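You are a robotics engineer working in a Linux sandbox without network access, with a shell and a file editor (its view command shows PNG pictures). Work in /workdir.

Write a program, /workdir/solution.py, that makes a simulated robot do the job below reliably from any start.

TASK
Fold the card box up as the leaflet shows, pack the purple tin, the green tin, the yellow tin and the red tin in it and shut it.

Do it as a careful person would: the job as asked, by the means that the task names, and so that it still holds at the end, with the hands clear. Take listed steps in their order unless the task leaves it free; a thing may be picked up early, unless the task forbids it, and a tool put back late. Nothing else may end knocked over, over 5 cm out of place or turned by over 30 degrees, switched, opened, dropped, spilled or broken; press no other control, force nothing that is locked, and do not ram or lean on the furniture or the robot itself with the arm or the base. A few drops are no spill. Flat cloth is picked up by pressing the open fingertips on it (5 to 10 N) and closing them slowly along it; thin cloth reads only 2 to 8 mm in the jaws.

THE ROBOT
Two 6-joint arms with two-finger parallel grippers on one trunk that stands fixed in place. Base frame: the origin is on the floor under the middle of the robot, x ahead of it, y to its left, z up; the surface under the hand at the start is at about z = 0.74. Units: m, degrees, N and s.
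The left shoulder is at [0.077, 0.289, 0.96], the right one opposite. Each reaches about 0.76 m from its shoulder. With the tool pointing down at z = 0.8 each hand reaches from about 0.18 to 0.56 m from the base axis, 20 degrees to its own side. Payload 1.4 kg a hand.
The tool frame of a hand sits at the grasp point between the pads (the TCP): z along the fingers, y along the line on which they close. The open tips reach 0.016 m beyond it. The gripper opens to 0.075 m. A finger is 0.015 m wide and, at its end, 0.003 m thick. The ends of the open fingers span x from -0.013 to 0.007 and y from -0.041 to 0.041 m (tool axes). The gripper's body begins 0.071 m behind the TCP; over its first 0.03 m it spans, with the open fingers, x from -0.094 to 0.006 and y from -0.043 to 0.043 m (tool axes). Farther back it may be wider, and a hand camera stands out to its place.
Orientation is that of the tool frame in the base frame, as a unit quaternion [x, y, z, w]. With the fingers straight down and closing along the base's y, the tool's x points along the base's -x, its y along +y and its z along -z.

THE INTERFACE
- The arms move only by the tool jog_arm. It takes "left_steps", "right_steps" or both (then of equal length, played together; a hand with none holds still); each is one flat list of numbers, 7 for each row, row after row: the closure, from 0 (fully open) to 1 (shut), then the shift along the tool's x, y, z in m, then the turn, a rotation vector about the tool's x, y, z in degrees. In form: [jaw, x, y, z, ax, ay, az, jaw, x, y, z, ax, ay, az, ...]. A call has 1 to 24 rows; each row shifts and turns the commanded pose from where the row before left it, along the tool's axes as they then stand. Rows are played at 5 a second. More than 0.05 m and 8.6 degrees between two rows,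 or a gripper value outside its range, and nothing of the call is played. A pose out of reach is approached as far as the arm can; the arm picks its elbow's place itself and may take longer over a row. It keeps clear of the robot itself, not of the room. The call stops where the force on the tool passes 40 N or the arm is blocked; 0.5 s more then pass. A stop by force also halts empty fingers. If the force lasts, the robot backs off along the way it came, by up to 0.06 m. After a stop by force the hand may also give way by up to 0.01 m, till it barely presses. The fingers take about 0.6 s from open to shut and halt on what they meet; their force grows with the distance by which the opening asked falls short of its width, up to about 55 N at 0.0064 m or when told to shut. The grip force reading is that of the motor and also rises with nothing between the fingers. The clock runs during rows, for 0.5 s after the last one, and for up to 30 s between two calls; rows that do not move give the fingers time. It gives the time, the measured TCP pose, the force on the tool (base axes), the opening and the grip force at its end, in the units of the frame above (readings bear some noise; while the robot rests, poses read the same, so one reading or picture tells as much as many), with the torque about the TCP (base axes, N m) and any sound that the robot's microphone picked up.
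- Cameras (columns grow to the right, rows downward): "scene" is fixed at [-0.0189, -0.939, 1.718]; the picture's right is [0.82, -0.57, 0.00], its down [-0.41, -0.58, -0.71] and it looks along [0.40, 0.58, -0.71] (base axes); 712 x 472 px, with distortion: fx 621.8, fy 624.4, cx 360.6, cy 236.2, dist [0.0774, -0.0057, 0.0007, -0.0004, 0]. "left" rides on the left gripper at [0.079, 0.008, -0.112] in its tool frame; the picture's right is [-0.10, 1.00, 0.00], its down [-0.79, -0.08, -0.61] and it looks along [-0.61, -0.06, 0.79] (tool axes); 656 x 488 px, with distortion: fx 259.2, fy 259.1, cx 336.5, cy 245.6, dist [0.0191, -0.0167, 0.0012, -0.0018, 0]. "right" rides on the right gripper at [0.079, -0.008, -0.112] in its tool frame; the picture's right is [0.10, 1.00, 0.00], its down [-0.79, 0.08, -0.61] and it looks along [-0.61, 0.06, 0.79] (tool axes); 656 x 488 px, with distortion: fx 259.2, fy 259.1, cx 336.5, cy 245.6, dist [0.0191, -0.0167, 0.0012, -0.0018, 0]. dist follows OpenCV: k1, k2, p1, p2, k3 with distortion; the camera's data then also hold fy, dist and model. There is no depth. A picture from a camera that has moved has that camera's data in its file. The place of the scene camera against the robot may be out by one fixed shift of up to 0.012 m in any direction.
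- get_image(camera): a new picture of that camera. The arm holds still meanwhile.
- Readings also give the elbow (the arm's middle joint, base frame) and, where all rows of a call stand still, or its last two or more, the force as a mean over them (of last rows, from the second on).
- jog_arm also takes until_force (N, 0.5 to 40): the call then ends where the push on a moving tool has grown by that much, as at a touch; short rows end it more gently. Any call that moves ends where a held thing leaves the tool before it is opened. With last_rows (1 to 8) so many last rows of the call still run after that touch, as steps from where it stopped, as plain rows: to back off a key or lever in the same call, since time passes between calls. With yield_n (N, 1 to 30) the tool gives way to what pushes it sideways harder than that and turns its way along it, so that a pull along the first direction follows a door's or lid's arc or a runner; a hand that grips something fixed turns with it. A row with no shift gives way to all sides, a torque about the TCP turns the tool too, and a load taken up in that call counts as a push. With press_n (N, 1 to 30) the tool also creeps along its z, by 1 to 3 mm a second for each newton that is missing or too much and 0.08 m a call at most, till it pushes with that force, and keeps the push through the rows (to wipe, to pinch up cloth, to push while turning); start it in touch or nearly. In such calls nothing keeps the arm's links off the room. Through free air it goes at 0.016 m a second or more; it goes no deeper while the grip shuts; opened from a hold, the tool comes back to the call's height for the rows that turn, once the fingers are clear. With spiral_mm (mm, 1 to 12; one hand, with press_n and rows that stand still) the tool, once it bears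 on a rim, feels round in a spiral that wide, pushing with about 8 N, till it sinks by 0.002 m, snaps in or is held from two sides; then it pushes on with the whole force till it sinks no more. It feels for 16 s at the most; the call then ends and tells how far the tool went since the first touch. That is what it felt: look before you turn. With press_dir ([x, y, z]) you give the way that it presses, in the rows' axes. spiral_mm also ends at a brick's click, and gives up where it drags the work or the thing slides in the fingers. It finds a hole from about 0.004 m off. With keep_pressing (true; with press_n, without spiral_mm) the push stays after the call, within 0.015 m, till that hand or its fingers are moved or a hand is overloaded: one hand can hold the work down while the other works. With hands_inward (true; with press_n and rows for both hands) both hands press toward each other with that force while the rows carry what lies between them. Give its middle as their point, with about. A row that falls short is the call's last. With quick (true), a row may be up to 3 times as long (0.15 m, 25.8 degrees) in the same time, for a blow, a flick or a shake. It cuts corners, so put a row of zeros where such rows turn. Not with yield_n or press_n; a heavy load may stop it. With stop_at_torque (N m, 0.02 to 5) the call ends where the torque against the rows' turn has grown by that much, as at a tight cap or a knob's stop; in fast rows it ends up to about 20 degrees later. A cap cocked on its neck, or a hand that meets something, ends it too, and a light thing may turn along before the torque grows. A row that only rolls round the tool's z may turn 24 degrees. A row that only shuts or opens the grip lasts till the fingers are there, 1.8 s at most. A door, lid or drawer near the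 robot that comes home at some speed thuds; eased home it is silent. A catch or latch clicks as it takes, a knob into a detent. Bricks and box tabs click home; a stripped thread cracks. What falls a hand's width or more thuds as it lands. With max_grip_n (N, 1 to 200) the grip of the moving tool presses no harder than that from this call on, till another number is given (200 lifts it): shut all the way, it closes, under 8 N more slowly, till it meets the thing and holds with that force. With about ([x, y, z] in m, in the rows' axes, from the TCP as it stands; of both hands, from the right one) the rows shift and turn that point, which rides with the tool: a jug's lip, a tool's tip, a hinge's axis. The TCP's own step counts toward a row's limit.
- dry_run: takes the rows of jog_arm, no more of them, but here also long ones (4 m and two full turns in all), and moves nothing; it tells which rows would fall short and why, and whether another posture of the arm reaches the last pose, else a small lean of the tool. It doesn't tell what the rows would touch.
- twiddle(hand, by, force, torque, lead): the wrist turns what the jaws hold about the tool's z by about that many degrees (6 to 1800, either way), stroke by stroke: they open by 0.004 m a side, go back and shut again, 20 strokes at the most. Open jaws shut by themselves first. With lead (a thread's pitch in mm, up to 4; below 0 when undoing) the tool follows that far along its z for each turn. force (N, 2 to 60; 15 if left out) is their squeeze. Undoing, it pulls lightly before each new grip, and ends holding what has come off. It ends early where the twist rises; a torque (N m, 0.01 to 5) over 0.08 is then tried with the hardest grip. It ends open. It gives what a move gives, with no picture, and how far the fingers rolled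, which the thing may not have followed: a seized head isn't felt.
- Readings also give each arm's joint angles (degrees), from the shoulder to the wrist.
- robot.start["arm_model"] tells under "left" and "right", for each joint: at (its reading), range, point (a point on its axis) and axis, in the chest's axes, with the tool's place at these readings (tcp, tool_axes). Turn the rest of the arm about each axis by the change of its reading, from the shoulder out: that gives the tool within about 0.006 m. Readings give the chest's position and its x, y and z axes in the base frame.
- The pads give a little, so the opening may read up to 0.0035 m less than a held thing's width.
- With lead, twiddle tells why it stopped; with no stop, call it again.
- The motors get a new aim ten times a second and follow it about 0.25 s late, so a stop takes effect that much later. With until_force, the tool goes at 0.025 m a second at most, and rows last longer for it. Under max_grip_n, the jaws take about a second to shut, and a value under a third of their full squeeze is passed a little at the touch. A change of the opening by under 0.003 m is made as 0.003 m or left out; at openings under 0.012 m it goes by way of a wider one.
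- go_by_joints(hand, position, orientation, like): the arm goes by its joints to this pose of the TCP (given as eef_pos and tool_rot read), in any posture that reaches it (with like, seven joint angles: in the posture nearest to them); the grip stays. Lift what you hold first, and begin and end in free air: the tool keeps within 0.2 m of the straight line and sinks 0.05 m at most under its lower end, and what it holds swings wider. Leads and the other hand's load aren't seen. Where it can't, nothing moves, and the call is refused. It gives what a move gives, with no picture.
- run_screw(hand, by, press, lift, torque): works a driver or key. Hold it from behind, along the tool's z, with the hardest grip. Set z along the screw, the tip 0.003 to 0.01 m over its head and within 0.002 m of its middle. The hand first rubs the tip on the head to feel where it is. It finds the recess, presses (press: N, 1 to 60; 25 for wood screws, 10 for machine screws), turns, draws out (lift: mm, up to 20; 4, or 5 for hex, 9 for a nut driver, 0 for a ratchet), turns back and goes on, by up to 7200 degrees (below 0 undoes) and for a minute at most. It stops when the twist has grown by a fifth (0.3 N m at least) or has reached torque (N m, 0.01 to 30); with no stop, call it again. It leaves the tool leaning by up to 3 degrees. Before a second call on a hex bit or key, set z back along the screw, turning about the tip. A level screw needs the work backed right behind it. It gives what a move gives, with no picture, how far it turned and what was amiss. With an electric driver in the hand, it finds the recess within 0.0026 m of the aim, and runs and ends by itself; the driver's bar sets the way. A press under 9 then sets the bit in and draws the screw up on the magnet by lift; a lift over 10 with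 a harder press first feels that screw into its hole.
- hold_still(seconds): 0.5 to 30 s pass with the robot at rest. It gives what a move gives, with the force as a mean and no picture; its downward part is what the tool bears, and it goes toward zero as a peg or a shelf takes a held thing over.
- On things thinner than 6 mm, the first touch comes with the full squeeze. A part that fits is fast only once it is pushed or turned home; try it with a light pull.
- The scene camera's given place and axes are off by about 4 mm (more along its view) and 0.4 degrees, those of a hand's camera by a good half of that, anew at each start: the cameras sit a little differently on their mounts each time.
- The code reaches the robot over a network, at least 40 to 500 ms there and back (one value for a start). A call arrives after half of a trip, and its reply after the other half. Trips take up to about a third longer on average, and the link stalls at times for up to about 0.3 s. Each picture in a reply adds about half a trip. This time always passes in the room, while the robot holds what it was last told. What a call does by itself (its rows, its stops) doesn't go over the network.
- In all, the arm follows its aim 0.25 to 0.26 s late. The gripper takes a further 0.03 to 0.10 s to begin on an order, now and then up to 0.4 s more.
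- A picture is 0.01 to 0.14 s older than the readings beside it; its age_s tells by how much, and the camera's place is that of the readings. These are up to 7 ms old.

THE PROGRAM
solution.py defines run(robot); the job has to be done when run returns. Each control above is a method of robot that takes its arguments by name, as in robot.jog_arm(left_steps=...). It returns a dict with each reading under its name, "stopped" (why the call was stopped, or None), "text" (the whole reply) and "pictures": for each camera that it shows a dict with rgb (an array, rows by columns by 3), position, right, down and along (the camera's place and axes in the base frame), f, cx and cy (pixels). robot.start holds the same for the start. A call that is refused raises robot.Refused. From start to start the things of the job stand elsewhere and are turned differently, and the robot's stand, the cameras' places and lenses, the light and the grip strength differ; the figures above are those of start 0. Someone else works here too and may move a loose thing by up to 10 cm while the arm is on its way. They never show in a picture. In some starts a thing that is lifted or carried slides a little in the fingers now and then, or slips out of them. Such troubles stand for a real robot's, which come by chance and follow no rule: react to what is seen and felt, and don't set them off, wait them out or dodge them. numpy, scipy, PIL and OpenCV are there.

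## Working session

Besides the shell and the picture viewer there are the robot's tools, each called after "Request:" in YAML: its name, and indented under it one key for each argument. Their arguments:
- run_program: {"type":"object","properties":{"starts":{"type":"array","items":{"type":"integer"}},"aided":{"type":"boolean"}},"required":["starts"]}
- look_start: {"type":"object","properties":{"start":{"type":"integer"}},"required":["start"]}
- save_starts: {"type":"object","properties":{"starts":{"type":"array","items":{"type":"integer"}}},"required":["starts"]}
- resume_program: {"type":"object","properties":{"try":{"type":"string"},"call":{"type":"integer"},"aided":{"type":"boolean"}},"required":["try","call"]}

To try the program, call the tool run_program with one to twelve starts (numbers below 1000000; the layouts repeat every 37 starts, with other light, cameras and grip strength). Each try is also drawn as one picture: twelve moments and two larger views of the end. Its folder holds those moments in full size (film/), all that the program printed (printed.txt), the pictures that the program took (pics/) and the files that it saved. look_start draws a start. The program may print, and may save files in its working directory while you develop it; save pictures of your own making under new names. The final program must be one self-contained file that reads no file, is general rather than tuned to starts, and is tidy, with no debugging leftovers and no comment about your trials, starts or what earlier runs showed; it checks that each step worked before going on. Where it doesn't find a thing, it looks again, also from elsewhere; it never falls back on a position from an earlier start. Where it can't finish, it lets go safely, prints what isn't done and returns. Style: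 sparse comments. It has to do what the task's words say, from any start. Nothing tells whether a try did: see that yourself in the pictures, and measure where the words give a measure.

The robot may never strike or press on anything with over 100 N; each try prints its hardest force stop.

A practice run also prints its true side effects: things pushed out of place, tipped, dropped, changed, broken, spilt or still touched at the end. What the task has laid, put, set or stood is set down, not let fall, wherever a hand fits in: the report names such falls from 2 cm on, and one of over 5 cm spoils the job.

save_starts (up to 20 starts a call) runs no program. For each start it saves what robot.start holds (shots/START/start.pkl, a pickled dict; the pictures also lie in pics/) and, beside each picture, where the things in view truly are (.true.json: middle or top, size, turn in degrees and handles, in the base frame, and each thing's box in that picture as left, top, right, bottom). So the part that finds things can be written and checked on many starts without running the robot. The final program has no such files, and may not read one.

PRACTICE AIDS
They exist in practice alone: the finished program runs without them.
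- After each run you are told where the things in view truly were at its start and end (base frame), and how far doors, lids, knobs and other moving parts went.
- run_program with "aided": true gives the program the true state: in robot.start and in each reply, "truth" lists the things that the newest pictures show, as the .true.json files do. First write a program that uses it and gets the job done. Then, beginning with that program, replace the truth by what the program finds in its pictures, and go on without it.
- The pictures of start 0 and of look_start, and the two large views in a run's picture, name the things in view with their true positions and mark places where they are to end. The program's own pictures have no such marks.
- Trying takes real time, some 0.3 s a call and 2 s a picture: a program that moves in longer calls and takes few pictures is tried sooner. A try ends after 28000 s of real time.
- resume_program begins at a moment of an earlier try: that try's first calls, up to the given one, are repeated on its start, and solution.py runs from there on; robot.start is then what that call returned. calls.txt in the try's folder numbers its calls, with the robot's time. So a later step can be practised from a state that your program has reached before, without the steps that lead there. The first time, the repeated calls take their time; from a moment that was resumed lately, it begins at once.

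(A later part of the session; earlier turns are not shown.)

```bash
cd /workdir && cat src/d_rig.py
```

```text
# Spread of what is calibrated: joint offsets, the camera's mount, the arm's foot.
CAL_SPREAD = np.r_[[3.5] * 6, [1.5] * 3, [0.23] * 3, [4] * 3, [0.57] * 3]
Step = namedtuple('Step', 'pose width force point', defaults=(None, np.zeros(3), TIP))


class Arm:
    """One arm's readings, and the model that turns them into true poses."""

    def __init__(self, hand, reply):
        self.hand, self.cal = hand, np.zeros(18)
        self.sag, self.way = np.zeros(6), np.zeros(6)
        self.read(reply)
        self.resync()
        self.gape = GAPE
        self.mount = inv(self.command) @ camera_pose(reply['pictures'][hand])

    def read(self, reply):
        self.q = ik(self.hand, tool_pose(reply, self.hand))[0]
        self.force = -np.array(reply.get(self.hand + '_mean force', reply[self.hand + '_wrist_force']))
        self.width = reply[self.hand + '_grip_width'] * 1000
        self.squeeze = reply[self.hand + '_gripper_force']

    def resync(self):
        self.command, self.aim = fk(self.hand, self.q), self.q - self.sag

    def foot(self, cal):
        return shoulder(self.hand) @ twist(cal[12:]) @ inv(shoulder(self.hand))

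    def true(self, q, cal=None):
        cal = self.cal if cal is None else cal
        return self.foot(cal) @ fk(self.hand, q + cal[:6])

    def camera(self, q, cal=None):
        cal = self.cal if cal is None else cal
        return self.true(q, cal) @ self.mount @ twist(cal[6:12])

    def solve(self, T):
        q, slack = ik(self.hand, inv(self.foot(self.cal)) @ T)
        return q - self.cal[:6], slack

    def balls(self, q, width):
        return apply(self.foot(self.cal), balls(self.hand, q + self.cal[:6], width))

    @property
    def strain(self):
        return ik(self.hand, self.command)[0] - self.sag - self.q

    @property
    def links(self):
        """Joint angles with the flex that lies beyond the encoders."""
        return self.q - FLEX * (self.strain - np.clip(self.strain, -STICTION, STICTION))

    @property
    def pose(self):
        return self.true(self.links)

    @property
    def goal(self):
        return self.true(self.aim)

    def felt(self, point=TIP):
        """Force that the hand exerts at a point of the tool, from how far the joints lag."""
        weight = 1 / (STICTION + 0.1)
        return np.linalg.lstsq(compliance(self.hand, self.q, point) * weight[:, None], self.strain * weight, rcond=None)[0]

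    def loaded(self, q, force, point):
        """The joint command under which the arm stands at q and exerts the force."""
        return q + self.sag + (1 + FLEX) * (compliance(self.hand, q, point) @ np.asarray(force, float)[..., None])[..., 0]

    def rows(self, step):
        q = self.solve(step.pose)[0]
        self.way = np.clip(self.way + (q - self.aim) / (0.5 * STICTION), -1, 1)
        self.aim, self.gape = q, self.gape if step.width is None else float(np.clip(step.width, 0, GAPE))
        target = fk(self.hand, self.loaded(q, step.force, step.point) + 0.7 * self.way * STICTION)
        change = untwist(inv(self.command) @ target)
        rows = []
        for left in range(1 + int(max(norm(change[:3]) / 45, norm(change[3:]) / 8.4)), 0, -1):
            change = untwist(inv(self.command) @ target) / left
            self.command = self.command @ twist(change)
            rows.append([1 - self.gape / GAPE, *change[:3] / 1000, *change[3:]])
        return rows


def between(A, B, pace=25.0, point=TIP):
    """Poses that take a point of the tool along a straight line from A to B."""
    change = untwist(inv(A @ shift(*point)) @ B @ shift(*point))
    count = 1 + int(max(norm(change[:3]) / pace, norm(change[3:]) / 7))
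    return [A @ shift(*point) @ twist(change * (i + 1) / count) @ shift(*-point) for i in range(count)]


def reach(q):
    return np.minimum(np.minimum(q - LOWEST, HIGHEST - q).min(-1) / 8, (q[..., 2] - FORE_BEND - 12) / 10)


def off_trunk(hand, q, width):
    return (distance(BOARD, balls(hand, q, width)) - RADII - 7).min(-1) / 12


def apart(ours, theirs):
    radii = [np.resize(RADII[BULKY], bulk.shape[2]) for bulk in (ours, theirs)]
    reach = radii[0][:, None] + radii[1] + 6
    return np.array([[min((cdist(a[k], b[k]) - reach).min() for k in (0, 1)) for b in theirs] for a in ours]) / 20


def rows_of(conditions, rows, count):
    return {key: value[rows] if np.ndim(value) > 1 and len(value) == count else value for key, value in conditions.items()}


def merit(score, cost):
    return np.minimum(score, 1) + 0.2 * score - cost - 10 * (score < 0.1)


def shortlist(score, cost, count):
    order = np.argsort(-merit(score, np.ravel(cost)))
    return order[score[order] > 0.05][:count]


class Rig:
    """Both arms, what stands around them, and moves that keep clear of it."""

    def __init__(self, robot):
        self.robot = robot
        self.arms = {hand: Arm(hand, robot.start) for hand in HANDS}
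        self.box, self.tins, self.fixtures = None, {}, dict(FIXTURES)
        self.views, self.heard, self.busy, self.laden = [], '', set(), set()
        self.calls = 0

    def call(self, name, **args):
        self.calls += 1
        reply = getattr(self.robot, name)(**args)
        if 'left_eef_pos' in reply:
            for arm in self.arms.values():
                arm.read(reply)
        self.heard += ''.join(line for line in reply.get('text', '').splitlines() if line.startswith('heard'))
        return reply

    def picture(self, camera):
        reply = self.call('get_image', camera=camera)
        self.note(reply)
        return reply['pictures'][camera]

    def play(self, hand, steps, **options):
        """Tells whether all steps were played. Card that slides out of the jaws stops a call, too, but does no harm."""
        arm = self.arms[hand]
        rows = [(i, row) for i, step in enumerate(steps) for row in arm.rows(step)]
        for first in range(0, len(rows), 24):
            reply = self.call('jog_arm', **{hand + '_steps': [x for _, row in rows[first:first + 24] for x in row]}, **options)
            self.text = reply['text']
            if reply['stopped'] or 'out of reach' in reply['text']:
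                print('STOP', hand, reply['stopped'] or [l for l in self.text.split('\n') if 'out of reach' in l][0])
                arm.resync()
                slid = re.search(r'row (\d+).*left the tool', reply['stopped'] or '')
                if slid and hand not in self.laden:
                    return self.play(hand, steps[rows[min(first + int(slid[1]), len(rows)) - 1][0]:], **options)
                return False
        return True

    def move(self, hand, pose, width=None, force=np.zeros(3), point=TIP, pace=25.0, rest=1, **options):
        poses = between(self.arms[hand].goal, pose, pace, point)
        return self.play(hand, [Step(T, width, force, point) for T in poses + [pose] * rest], **options)

    def rate(self, hand, poses, width, force=None, point=TIP, box=None, touch=()):
        """For each row of poses: 1 or more if all are in easy reach and well clear, below 0 if not possible."""
        arm = self.arms[hand]
        q, slack = arm.solve(poses)
        pushed = q if force is None else arm.loaded(q, force, point)
        score = np.minimum(np.minimum(reach(q), reach(pushed)), np.minimum(slack / 10, 1.5)).min(-1)
        live = score > 0
        if live.any():
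            width = np.broadcast_to(width, slack.shape)[live]
            clear = self.clearance(arm.balls(q[live], width), (box or self.box).pick((live,)), touch)
            score[live] = np.minimum(score[live], np.minimum(clear, off_trunk(hand, pushed[live], width)).min(-1))
        return score

    def clearance(self, centres, box, touch):
        need = np.minimum(0.2 * FROM_TIP, 20)
        solids = self.fixtures | {name: tin_solid(place) for name, place in self.tins.items()} | box.solids()
        score = np.full(centres.shape[:-2], 1.5)
        for name, solid in solids.items():
            gap = distance(solid, centres) - RADII
            if name in touch:
                gap = np.where(ON_FINGER, np.inf, gap / need)
            elif name == 'table':
                gap = np.where(FROM_TIP > 15, gap / need, np.inf)
            else:
                gap = gap / (need + 4)
            score = np.minimum(score, gap.min(-1))
        return score

    def bulk(self, hand, poses, width, force=None, point=TIP, **_):
        """For each row of poses, the arm's larger balls where they truly are and where the robot is told to put them."""
        arm = self.arms[hand]
        q = arm.solve(poses)[0]
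        told = balls(hand, q if force is None else arm.loaded(q, force, point), width)
        return np.stack([arm.balls(q, width), told], 1)[..., BULKY, :].reshape(len(poses), 2, -1, 3)

    def room(self, hand, bulk):
        other = self.arms[OTHER[hand]]
        told = balls(other.hand, ik(other.hand, other.command)[0], other.width)
        return apart(bulk, np.array([[other.balls(other.links, other.width), told]])[..., BULKY, :])[:, 0]

    def choose(self, hand, poses, width, cost, what, **conditions):
        """The best row of poses; the other hand makes way unless it is busy."""
        score = self.rate(hand, poses, width, **conditions)
        short = shortlist(score, cost, 150)
        if len(short):
            room = self.room(hand, self.bulk(hand, poses[short], **rows_of(dict(conditions, width=width), short, len(poses))))
            score = np.minimum(score[short], room if OTHER[hand] in self.busy else np.maximum(room, 1))
            best = np.argmax(merit(score, np.ravel(cost)[short]))
            print('  plan', what, hand, 'score %.2f of %.2f' % (score[best], score.max()))
            if score[best] > 0.05:
                if room[best] < 1 and OTHER[hand] not in self.busy:
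                    self.park(OTHER[hand])
                return short[best]
        raise Trouble(f'found no way for the {hand} hand to {what}')

    def go(self, hand, pose, width=None):
        """Goes through free air; the other hand makes way if it has to."""
        other, way = OTHER[hand], self.route(hand, pose, width)
        if other not in self.busy and (way is None or self.room(hand, self.bulk(hand, pose[None, None], GAPE))[0] < 0.5):
            self.park(other)
            way = self.route(hand, pose, width)
        self.travel(hand, way, width)

    def park(self, hand):
        self.travel(hand, self.route(hand, shift(280, 330 * SIDE[hand], 960) @ DOWN))

    def travel(self, hand, way, width=None):
        arm = self.arms[hand]
        if way is None:
            raise Trouble(f'found no way for the {hand} hand to move')
        if not self.play(hand, [Step(T, width) for T in way + way[-1:] * 2]):
            raise Trouble(f'the {hand} arm was stopped on its way')
        arm.sag += 0.5 * np.clip(arm.aim - arm.q, -2, 2)

    def route(self, hand, pose, width=None):
        """The shortest clear way through raised, withdrawn and random poses, or None."""
        arm = self.arms[hand]
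        width = max(arm.gape if width is None else width, arm.width)
        ends = np.array([arm.goal, pose])
        q = arm.solve(ends)[0]
        along_way, turned, x, y, z = np.random.default_rng(0).random((5, 70, 1))
        spots = arm.true(q[0] + (q[1] - q[0]) * np.clip(2 * turned[:, 0, None] - 0.5, 0, 1))
        spots[:, :3, 3] = ends[0, :3, 3] + (ends[1] - ends[0])[:3, 3] * along_way + np.c_[200 * x - 110, (260 * y - 40) * SIDE[hand], 170 * z]
        near = [shift(z=d) @ ends for d in (30, 70, 130)] + [ends @ shift(z=-d) for d in (30, 70)]
        nodes = np.vstack([q, arm.solve(np.concatenate(near + [spots]))[0]])

        def margins(q):
            true = arm.balls(q, width)
            room = self.room(hand, np.stack([true, balls(hand, q, width)], 1)[..., BULKY, :])
            return np.min([reach(q), self.clearance(true, self.box, ()), off_trunk(hand, q, width), room - 0.2], 0)

        def span(a, b):
            return norm((a - b) * [7, 7, 6, 3, 3, 2], axis=-1)

        scores = margins(nodes)
        wanted = np.minimum(scores[:2], 0.8) - 0.1
        nodes = nodes[(scores > 0.5) | (np.arange(len(nodes)) < 2) | ((np.arange(len(nodes)) < 12) & (scores > wanted.min()))]
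        cost, worst = span(nodes[:, None], nodes) + 40, {}
        for _ in range(80):
            before = dijkstra(cost, indices=1, return_predecessors=True)[1]
            path = [0]
            while path[-1] != 1:
                path.append(before[path[-1]])
            legs = [tuple(sorted(leg)) for leg in zip(path, path[1:])]
            if all(leg in worst for leg in legs):
                break
            for a, b in set(legs) - set(worst):
                q = np.linspace(nodes[a], nodes[b], 3 + int(span(nodes[a], nodes[b]) / 18))
                need = np.minimum(0.8, (wanted + span(q[:, None], nodes[:2]) / 150).min(1))
                lack = np.maximum(need - margins(q), 0)
                worst[a, b] = lack.max()
                cost[a, b] = cost[b, a] = cost[a, b] + 3000 * lack.max() ** 2 + 100 * lack.sum()
        lack = max(worst.get(leg, 9) for leg in legs)
        if lack > 0.2: print('  route', hand, 'lack %.2f' % lack, wanted.round(2))
        if lack > 0.6:
            return None
        way = []
        for a, b in zip(nodes[path], nodes[path[1:]]):
            way += list(arm.true(np.linspace(a, b, 1 + len(between(arm.true(a), arm.true(b), 35)))[1:]))
        return way

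    def land(self, hand, pose, point=TIP):
        """Lowers the hand till it touches; tells how much higher than in the pose that was."""
        arm = self.arms[hand]
        self.move(hand, shift(z=7) @ pose, pace=10, rest=2)
        free = arm.force[2]
        for height in (3.5, 1.5, -0.5, -2.5, -5, -8, -12, -17):
            self.move(hand, shift(z=height) @ pose, rest=2)
            if arm.force[2] < free - 3.5:
                rise = apply(arm.pose, point)[2] - apply(pose, point)[2]
                print('  land', hand, height, 'F %.1f -> %.1f rise %.1f' % (free, arm.force[2], rise), (apply(arm.pose, point) - apply(pose, point))[:2].round(1))
                return rise
        raise Trouble(f'the {hand} hand felt nothing under it')

    def survey(self, hand):
        arm, pic = self.arms[hand], self.picture(hand)
        fit = fit_flat(pic, inv(arm.camera(arm.q)) @ self.box.pose)
        if fit and fit[1] > 60:
            self.views.append((hand, arm.q.copy(), fit[0], fit[3]))
            self.adjust()
        return fit

    def adjust(self):
        weights = [np.linalg.cholesky(inv(v[3] + np.diag([1.0] * 3 + [0.17 ** 2] * 3))).T for v in self.views]

        def residual(z):
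            cal = dict(zip(HANDS, z[:36].reshape(2, 18)))
            out = [z[:36] / np.tile(CAL_SPREAD, 2)]
            for (hand, q, V, _), W in zip(self.views, weights):
                out.append(W @ untwist(inv(self.arms[hand].camera(q, cal[hand])) @ shift(z[36], z[37], TABLE) @ rz(z[38]) @ inv(V)))
            return np.concatenate(out)

        B = self.box.pose
        guess = np.concatenate([self.arms[h].cal for h in HANDS] + [[B[0, 3], B[1, 3], atan(B[1, 0], B[0, 0])]])
        z = least_squares(residual, guess, loss='soft_l1', f_scale=2.0, x_scale=np.r_[CAL_SPREAD, CAL_SPREAD, 5, 5, 1], max_nfev=8).x
        for hand, cal in zip(HANDS, z[:36].reshape(2, 18)):
            self.arms[hand].cal = cal
        self.box.pose = shift(z[36], z[37], TABLE) @ rz(z[38])
```

```bash
cd /workdir && cat src/e_acts.py
```

```text
def toe(R):
    """The lowest point of the shut fingertips, in the tool's frame."""
    return np.stack(np.broadcast_arrays(-0.5 + 7.5 * np.clip(-R[..., 2, 0] / 0.09, -1, 1), 0, 16), -1)


def placed(R, point):
    """Poses turned as R that have this point of the tool at R's origin."""
    return R @ shift(*np.moveaxis(-np.asarray(point, float), -1, 0))


def along(T, *vector):
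    return (T[..., :3, :3] @ np.stack(np.broadcast_arrays(*vector), -1)[..., None].astype(float))[..., 0]


Task = namedtuple('Task', 'hand poses cost conditions')
HOLD_GAPE = 50.0
ROLL = ('front', 'top', 'inner', 'near front ear', 'far front ear')
SKIN = np.array([(x, y * (3 + 0.22 * d), 16 - d) for d in range(0, 41, 4) for x in (7, -8 - 0.9 * d) for y in (-1, 1)])


class Job(Rig):
    def holds(self, hand, xs, ys, push, box=None, gape=HOLD_GAPE):
        """Ways to press on the blank with both fingertips."""
        x, y, roll, tilt = grid(xs, ys, np.arange(-180, 180, 30), [-45, -35, -25, -12, 0, 12, 25, 35, 45])
        R = self.box.pose @ shift(x, y, CARD) @ rz(roll) @ ry(tilt) @ DOWN
        conditions = dict(width=gape, force=np.array([0, 0, -push]), point=toe(R), touch=FLAT_PANELS, box=box)
        return Task(hand, placed(R, toe(R)), abs(tilt) / 150, conditions)

    def pair(self, work, hold, what, lever=None):
        """The best way for one hand to work while the other holds."""
        scores = [self.rate(task.hand, task.poses, **task.conditions) for task in (work, hold)]
        a, b = shortlist(scores[0], work.cost, 24), shortlist(scores[1], hold.cost, 400)
        if len(a) == 0 or len(b) == 0:
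            raise Trouble(f'found no way for the {(hold if len(a) else work).hand} hand to {what}')
        gap = apart(*(self.bulk(task.hand, task.poses[rows], **rows_of(task.conditions, rows, len(task.poses))) for task, rows in ((work, a), (hold, b))))
        score = np.minimum(gap, np.minimum.outer(scores[0][a], scores[1][b]))
        cost = work.cost[a] + hold.cost[b].T + (lever(a, b) if lever else 0)
        i, j = np.unravel_index(np.argmax(merit(score, cost)), score.shape)
        print('  pair', what, work.hand, 'work %.2f hold %.2f gap %.2f cost %.2f' % (scores[0][a[i]], scores[1][b[j]], gap[i, j], cost[i, j]))
        if score[i, j] < 0.05:
            raise Trouble(f'found no room for both hands to {what}')
        return a[i], hold.poses[b[j], 0]

    def hold(self, hand, pose, push, side=np.zeros(3), gape=HOLD_GAPE):
        arm, point = self.arms[hand], toe(pose)
        self.go(hand, shift(z=25) @ pose, gape)
        self.land(hand, pose, point)
        pose = shift(*(apply(arm.pose, point) - apply(pose, point))) @ pose
        force = np.array([0, 0, -0.7 * push])
        for share in (0, 1):
            self.play(hand, [Step(pose, None, force + share * side, point)] * 3)
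            force[2] -= np.clip(push + arm.force[2], -10, 10)
        self.busy.add(hand)
        print('  hold', hand, apply(inv(self.box.pose) @ arm.pose, point).round(), 'tilt %.0f' % np.degrees(np.arccos(-pose[2, 2])), arm.force.round())

    def let_go(self, hand, rise=30):
        arm = self.arms[hand]
        self.busy.discard(hand)
        self.play(hand, [Step(arm.goal)])
        self.move(hand, shift(z=rise) @ arm.goal, rest=0)

    def pry(self, hand, G, length, touch, vs):
        """Starts a flat flap off the table: one fingertip presses behind the crease, the other pad turns the edge up."""
        arm = self.arms[hand]
        v, facing, cant, most = grid(vs, [-1, 1], [-25, -12, 0, 12, 25], [17, 22, 27, 32])
        lean = np.linspace(0, 1, 3) * (most + 3) - 3
        R = G @ shift(length - 69, v, CARD) @ ry(-lean) @ rx(cant) @ rz(90 * facing) @ DOWN
        heel = toe(R[:, :1]) + facing[..., None] * [0, 40, 0]
        i = self.choose(hand, placed(R, heel), GAPE, abs(cant) / 60 + (32 - most) / 30 + abs(v) / 500, 'start a fold', touch=touch,
                        force=along(G, -np.array([0, 5, 5]), 0, -28), point=heel)
        v, facing, cant, most, corner = v[i, 0], facing[i, 0], cant[i, 0], most[i, 0], heel[i, 0] * [1, 0, 1]
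        print('  v', v, 'facing', facing, 'cant', cant, 'most', most)

        def inner(width):
            return corner + [0, facing * (width / 2 + 2.5), 0]

        def at(u, z, lean, point):
            return placed(G @ shift(u, v, z) @ ry(-lean) @ rx(cant) @ rz(90 * facing) @ DOWN, point)

        def log(tag, cam='scene'):
            self.picture(cam); T = inv(G) @ arm.pose
            print('  ', tag, 'w %.1f f %.0f' % (arm.width, arm.squeeze), apply(T, inner(arm.width)).round(1), (G[:3, :3].T @ arm.force).round(), 'b %.1f' % (-facing * np.degrees(np.arcsin(T[2, 1]))), state(self))

        outer = corner - [0, facing * GAPE / 2, 0]
        self.go(hand, at(length + 8, 22, -3.5, outer), GAPE)
        before = self.box.pose
        self.look(hand)
        G = self.box.pose @ inv(before) @ G
        G = shift(z=self.land(hand, at(length + 8, 0, -3.5, outer), outer)) @ G
        u, v = apply(inv(G) @ arm.pose, inner(GAPE))[:2]
        force = np.array([0, 0, -20.0])

        def bear(leans, widths, width=0, **options):
            steps = [Step(at(u, CARD, b, inner(w)), w if width is None else width, along(G, *force), inner(w)) for b, w in zip(leans, widths)]
            self.play(hand, steps, **options)

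        for _ in range(2):
            bear([-2.8] * 3, [GAPE] * 3, None)
            force[2] -= np.clip(31 + arm.force[2], -10, 10)
        bear([-2.8] * 5, [GAPE - 6] * 5, max_grip_n=11)
        log('squeeze')
        for n, b in enumerate(np.arange(2, most + 1, 5)):
            force[0] = -np.clip(b + 1, 0, 5)
            force[2] -= 0.5 * np.clip(31 + arm.force[2], -6, 6)
            bear([b - 3.3, b - 1.6, b, b], [arm.width] * 4, max_grip_n=9.5 + n % 2 * 0.5)
        log(b)
        u, width, full = apply(inv(G) @ arm.pose, inner(arm.width))[0], arm.width, force.copy()
        steps = []
        for t in np.linspace(0, 1, 9)[1:]:
            w = width + (GAPE - width) * min(1, 2 * t)
            steps.append(Step(at(u, CARD, most * (1 - t) + 8 * t, inner(w)), w, along(G, *(0.7 * full * [(1 - t) ** 2, 0, 1 - t * t])), inner(w)))
        self.play(hand, steps + [Step(at(u, 30, 8, inner(GAPE)))] * 2, max_grip_n=200)
        log('back')

    def fold_side(self, name):
        hand, length, end = 'right', LENGTHS[name], name[:-4]
        touch = (name, 'base', end + 'front ear', end + 'back ear')
        s = 1 if end == 'far ' else -1
        if self.box.angles[name] < 8:
            self.pry(hand, self.box.crease(name) @ shift(z=-CARD / 2), length, touch, [-30, 0, 30])
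            self.box.angles[name] = 19
            cheat(self)
        rest = self.box.angles[name]

        def corner(angle):
            return np.array([length * cos(angle) + 1.5 * sin(angle), 1.5 + length * sin(angle) - 1.5 * cos(angle)])

        low = max(2, corner(rest)[1] - 16)
        under = corner(rest)[1] - low
        way = [(corner(rest)[0] + 12, low, 0, 0)] + [(corner(rest)[0] + 1, low, push, 0) for push in (1, 3, 5)]
        way += [(*(corner(a) + [2, -under]), 6, 0) for a in np.arange(rest + 6, 75, 6) if corner(a)[1] - under < 30]
        way += [(u, 31, 6, 0) for u in np.arange(way[-1][0] - 7, -16, -7)] + [(-22, 29, 6, 2), (-27, 26, 6, 5)]
        way = np.array(way)
        G = self.box.crease(name) @ shift(z=-CARD / 2)
        v, facing, lean, cant, wide = grid(s * np.array([-50, -30, -10]), [-1, 1], [-15, -8, -3, 3, 10], [-35, -20, -10, 0, 10, 20, 35], [0, 1])
        R = ry(-lean) @ rx(cant) @ rz(90 * facing) @ DOWN
        u, z, push, _ = way[[0, 3, -7, -1]].T
        gape = wide * np.interp(u, (-30, 0, 35), (20, 35, GAPE))
        nose = toe(G @ R) + (facing * np.where(wide, -gape / 2, 3))[..., None] * [0, 1, 0]
        conditions = dict(width=gape, force=along(G, -push, 0, 0), point=nose, touch=touch, box=self.box.but({name: np.array([rest, rest, 80, 138])}))
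        cost = abs(cant) / 200 + (lean + 15) / 60 - 0.15 * wide + 9 * wide * (low - GAPE * sin(lean) < 6)
        work = Task(hand, placed(G @ shift(u, v, z) @ R, nose), cost, conditions)
        hold = self.holds(OTHER[hand], s * np.array([-30, -10, 10]), [-10, 15, 40, 60], 25)
        spot = apply(inv(G) @ hold.poses[:, 0], TIP)
        i, pose = self.pair(work, hold, 'fold the ' + name, lambda a, b: abs(v[a] - spot[b, 1]) / 300 - spot[b, 0] / 400)
        print('  v', v[i], 'facing', facing[i], 'lean', lean[i], 'cant', cant[i], 'wide', wide[i])
        R, nose, v, facing, wide = R[i, 0], nose[i, 0], v[i, 0], facing[i, 0], wide[i, 0]

        def at(u, z, push=0, down=0):
            gape = wide * np.interp(u, (-30, 0, 35), (20, 35, GAPE))
            point = np.array([nose[0], facing * (-gape / 2 if wide else 3), nose[2]])
            return Step(placed(G @ shift(u, v, z) @ R, point), gape, along(G, -push, 0, -down), point)

        def log(tag):
            self.picture('scene'); a = self.arms[hand]
            print('  ', tag, apply(inv(G) @ a.pose, nose * [1, a.width / 75 if wide else 1, 1]).round(1), (G[:3, :3].T @ a.force).round(), state(self))

        self.go(hand, at(way[0, 0], low + 30).pose, wide * GAPE)
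        self.hold(OTHER[hand], pose, 25, along(G, 2, 0, 0))
        self.play(hand, [at(way[0, 0], low + 12)] + [at(*row) for row in way] + [at(*way[-1])] * 3)
        log('over')
        self.call('hold_still', seconds=5)
        self.play(hand, [at(-20, 30, 4), at(-5, 32, 2), at(15, 34), at(25, 45), at(25, 70)])
        self.let_go(OTHER[hand])
        self.box.angles[name] = 78
        log('done')

    def fold_ear(self, name, most=152):
        """One finger sweeps the ear round while the other stays outside the side; the jaws then close on both."""
        side, front = PANELS[name].parent, 'front' in name
        hand, rest = 'left' if front else 'right', self.box.angles[name]
        box = self.box.but({side: 85 if front else 90})
        E = box.crease(name)
        inward = -np.sign(E[2, 1])
        H = E @ rx(90 * inward)
        angles = np.r_[rest - 24, rest - 12, np.linspace(rest, most, 17)]
        x = 42 * cos(angles) + 1.5 * sin(angles)
        y = 42 * sin(angles) - 1.5 * cos(angles) - np.interp(angles, (70, 100), (5, 0))
        gape = np.maximum(y + np.interp(angles, (118, 142), (25, 2.5)), 14)
        tilt, swing, cant = grid([30, 36, 42, 50], [-24, -12, 0, 12, 24], [-10, 0, 10])
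        point = np.stack(np.broadcast_arrays(-8, -inward * gape / 2, 16), -1)
        poses = placed(H @ shift(x, inward * y, 0) @ rz(swing * np.interp(angles, (60, 130), (1, 0.3))) @ rx(cant) @ ori(180, tilt, 180), point)
        push = np.interp(angles, (rest - 12, rest + 10, 100, 140), (0, 0.8, 0.8, 0))
        force = along(H, -push * sin(angles), inward * push * cos(angles), 0)
        key = np.arange(0, len(angles), 3)
        conditions = dict(width=gape[key], force=force[key], point=point[key], touch=(name, side), box=box.but({name: np.maximum(angles[key], rest)}))
        cost = abs(tilt - 44) / 30 + abs(swing) / 60 + abs(cant) / 30
        hold = self.holds(OTHER[hand], [-30, 0, 30], [-30, -65, -112] if front else [20, 50], 20)
        i, pose = self.pair(Task(hand, poses[:, key], cost, conditions), hold, 'fold the ' + name)
        print('  tilt', tilt[i], 'swing', swing[i], 'cant', cant[i])
        steps = [Step(*step) for step in zip(poses[i], gape, force, point)]
        self.go(hand, shift(z=45) @ steps[0].pose, gape[0])
        self.hold(OTHER[hand], pose, 20)
        half = np.searchsorted(angles, 70)
        self.play(hand, [Step(shift(z=20) @ steps[0].pose), steps[0]])

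        def log(k, step, bias):
            if k >= 8:
                self.picture(hand); print('  ', k, (H[:3, :3].T @ (apply(self.arms[hand].pose, step.point) - apply(step.pose, step.point)) * [1, inward, 1]).round(), (H[:3, :3].T @ bias * [1, inward, 1]).round(1), state(self))

        self.follow(hand, steps, 2, log)
        self.call('hold_still', seconds=2)
        self.picture(hand); print('  over', (H[:3, :3].T @ (self.arms[hand].pose - steps[-1].pose)[:3, 3]).round(), 'w %.0f' % self.arms[hand].width, state(self))
        back = [step._replace(force=np.zeros(3)) for step in steps[:half - 1:-1]]
        self.play(hand, back + [Step(shift(z=z) @ back[-1].pose) for z in (0, 20, 45)])
        self.box.angles[name] = 88
        self.let_go(OTHER[hand])
        self.picture(hand); print('  done', state(self))

    def start_front(self, hand='left'):
        self.pry(hand, self.box.crease('top') @ shift(z=-CARD / 2), 60, ('front', 'top', 'inner'), [-47, -15, 0, 15, 47])
        self.box.angles.update(top=6, inner=6)

    def follow(self, hand, steps, chunk=2, watch=None):
        """Plays the steps a few at a time, pushing harder or less as the soft wrist lags or leads."""
        arm, bias = self.arms[hand], np.zeros(3)
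        for k in range(0, len(steps), chunk):
            part = [step._replace(force=step.force + bias) for step in steps[k:k + chunk]]
            if not self.play(hand, part + part[-1:]):
                raise Trouble(f'the {hand} hand was stopped')
            last = part[-1]
            bias = np.clip(bias + 0.15 * (apply(last.pose, last.point) - apply(arm.pose, last.point)), -5, 5)
            if watch: watch(k, last, bias)
        return bias

    def fold_front(self):
        """One finger rolls the front wall up and over the ears, then the other backs it from outside."""
        hand, arm = 'left', self.arms['left']
        G = self.box.crease('front') @ shift(z=-CARD / 2)
        # The wall's three angles; then the tool's tilt, its opening, the fingertip's overlap and its push inward and up.
        way = np.array([(0, 2, 8, 35, 0, 12, 0, -1), (0, 2, 8, 35, 0, 12, 2, -1), (1, 6, 17, 35, 0, 24, 5, -1), (15, 12, 28, 35, 0, 22, 3, 0),
                        (42, 14, 29, 35, 30, 13, 2, 0.5), (72, 12, 24, 38, 50, 9, 2, -1), (88, 16, 28, 38, 60, 8, 2.5, -2),
                        (87, 26, 54, 34, 60, 9, 0.5, -4), (85, 26, 88, 24, 48, 14, -1, -4), (88, 32, 114, 10, 30, 14, -1, -3),
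                        (90, 45, 120, 2, 16, 16, 0, -2), (90, 58, 118, 0, 15, 10, 0, 0)], float)
        stage = np.arange(0.75, len(way) - 0.9, 0.25)
        *angles, tilt, gape, overlap, push, lift = (np.interp(stage, np.arange(len(way)), column) for column in way.T)
        edge = apply(inv(G) @ self.box.but(dict(zip(ROLL, angles))).panel('inner'), [0, 194.5, 0])
        heading = np.maximum(sum(angles), 102 - tilt)
        u = edge[:, 0] - overlap * cos(heading) + np.interp(heading, (150, 200), (3, 0)) + 12 * (stage < 1)
        z = np.maximum(edge[:, 2] - overlap * sin(heading), 0.5)
        v, facing, first, last = grid([-35, -15, 15, 35], [-1, 1], [-25, -12, 0, 12, 25], np.arange(-45, 46, 11.25))
        R = G @ shift(u, v, z) @ ry(tilt) @ rx(first + (last - first) * np.clip((stage - 9.5) / 1.5, 0, 1)) @ rz(90 * facing) @ DOWN
        point = (facing * gape / 2)[..., None] * [0, 1, 0] + TIP + (toe(R) - TIP) * (z < 15)[:, None]
        poses, force = placed(R, point), along(G, -push, 0, lift)
        key = np.arange(1, len(stage), 4)
        box = self.box.but({name: a[key] for name, a in zip(ROLL, angles)})
        roll = Task(hand, poses[:, key], abs(first) / 60 + abs(last) / 120 + abs(v) / 150,
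                    dict(width=gape[key], force=force[key], point=point[:, key], box=box, touch=ROLL + ('base',)))
        cost = roll.cost + np.clip(1 - self.rate(hand, roll.poses, **roll.conditions), 0, None)[:, None] * 2
        i, press = self.pair(Task(hand, poses[:, -1:], cost, dict(width=15, touch=ROLL + ('base',))), self.ridge('right'), 'press the tabs home')
        same = (v == v[i]) & (facing == facing[i]) & (last == last[i])
        hold = self.holds('right', [-20, 0, 20], [-65, -50, -35], 25)
        i, pose = self.pair(roll._replace(cost=roll.cost + 99 * ~same), hold, 'fold the front wall')
        print('  v', v[i], 'facing', facing[i], 'cant', first[i], last[i])

        def log(tag, step, bias=np.zeros(3)):
            if tag in (2, 4, 8, 12, 20, 28, 32, 36, 40) or isinstance(tag, str):
                self.picture('right'); T = inv(G) @ arm.pose
                print('  ', tag, 'w%.0f f%.0f' % (arm.width, arm.squeeze), apply(inv(G) @ step.pose, step.point)[::2].round(), apply(T, step.point)[::2].round(), (G[:3, :3].T @ arm.force)[::2].round(), ' '.join('%.0f' % self.ta[k] for k in ROLL + ('near side', 'far side')))

        self.go(hand, shift(z=25) @ poses[i, 0], 0)
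        self.hold('right', pose, 25)
        rise = self.land(hand, poses[i, 0], point[i, 0])
        steps = [Step(*step) for step in zip(shift(z=rise) @ poses[i], gape, force, point[i])]
        self.follow(hand, steps, 2, log)
        self.play(hand, steps[-1:] * 3)
        self.box.angles.update(front=90, top=60, inner=120)
        for end in ('near ', 'far '):
            self.box.angles.update({end + 'side': 88, end + 'front ear': 90})
        self.let_go('right')
        self.busy.add(hand)
        log('let go', steps[-1]); print(state(self)); self.press = press; checkpoint(self, 'rolled')
        self.latch_front(press)

    def latch_front(self, pose):
        """The left hand keeps the inner wall lightly pinched while the right one presses its tabs home."""
        left, right = self.arms['left'], self.arms['right']
        G = self.box.crease('front') @ shift(z=-CARD / 2)
        self.go('right', shift(z=20) @ pose, 0)
        self.land('right', pose)
        pose, force = shift(*(apply(right.pose, TIP) - apply(pose, TIP))) @ pose, np.array([0, 0, -15.0])
        self.heard = ''
        for n, push in enumerate((25, 30, 34, 34, 36, 36, 37, 37)):
            for _ in range(2):
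                self.play('right', [Step(pose, 0, force)] * 3)
                force[2] -= 0.8 * np.clip(push + right.force[2], -10, 10)
            self.play('left', [Step(left.goal, 0)] * 7, max_grip_n=5 + 2 * (n % 2))
            self.picture('right'); print('  ', push, right.force.round(), 'w%.1f f%.0f' % (left.width, left.squeeze), apply(inv(G) @ right.pose, TIP).round(1), ' '.join('%s=%.1f' % (k, self.ta[k]) for k in ROLL[:3]), self.heard)
            if self.heard.count('click') >= 2:
                break
        self.box.angles.update(top=90, inner=90)
        self.let_go('right')
        self.play('left', [Step(left.goal, 30)] * 4, max_grip_n=200)
        self.let_go('left', 60)

    def ridge(self, hand):
        """Ways to press on the front wall's top."""
        G = self.box.crease('front') @ shift(z=-CARD / 2)
        v, facing, swing, tilt, cant = grid([-55, -40, -25, 25, 40, 55], [-1, 1], [-40, -20, 0, 20, 40], [-25, -12, 0], np.arange(-45, 46, 15))
        R = G @ shift(-5, v, np.array([58, 85])) @ ry(tilt) @ rx(cant) @ rz(90 + 90 * facing + swing) @ DOWN
        box = self.box.but(dict(front=90, top=60, inner=120))
        conditions = dict(width=0, force=np.array([(0, 0, -34), (0, 0, 0)]), touch=ROLL, box=box)
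        return Task(hand, placed(R, TIP), abs(tilt) / 50 + abs(cant) / 100 + abs(swing) / 100 + abs(v) / 200, conditions)

    def look(self, hand):
        B, n = local(self, hand)
        print('  look', n, untwist(inv(self.box.pose) @ B).round(1) if n else '')
        if n > 40:
            tip = self.arms[hand].pose[:3, 3]
            F = flatten(B)
            self.box.pose = shift(*(tip - apply(F @ inv(B), tip))[:2], 0) @ F


FLAT_PANELS = ('base', 'front', 'top', 'inner', 'back', 'lid')
```

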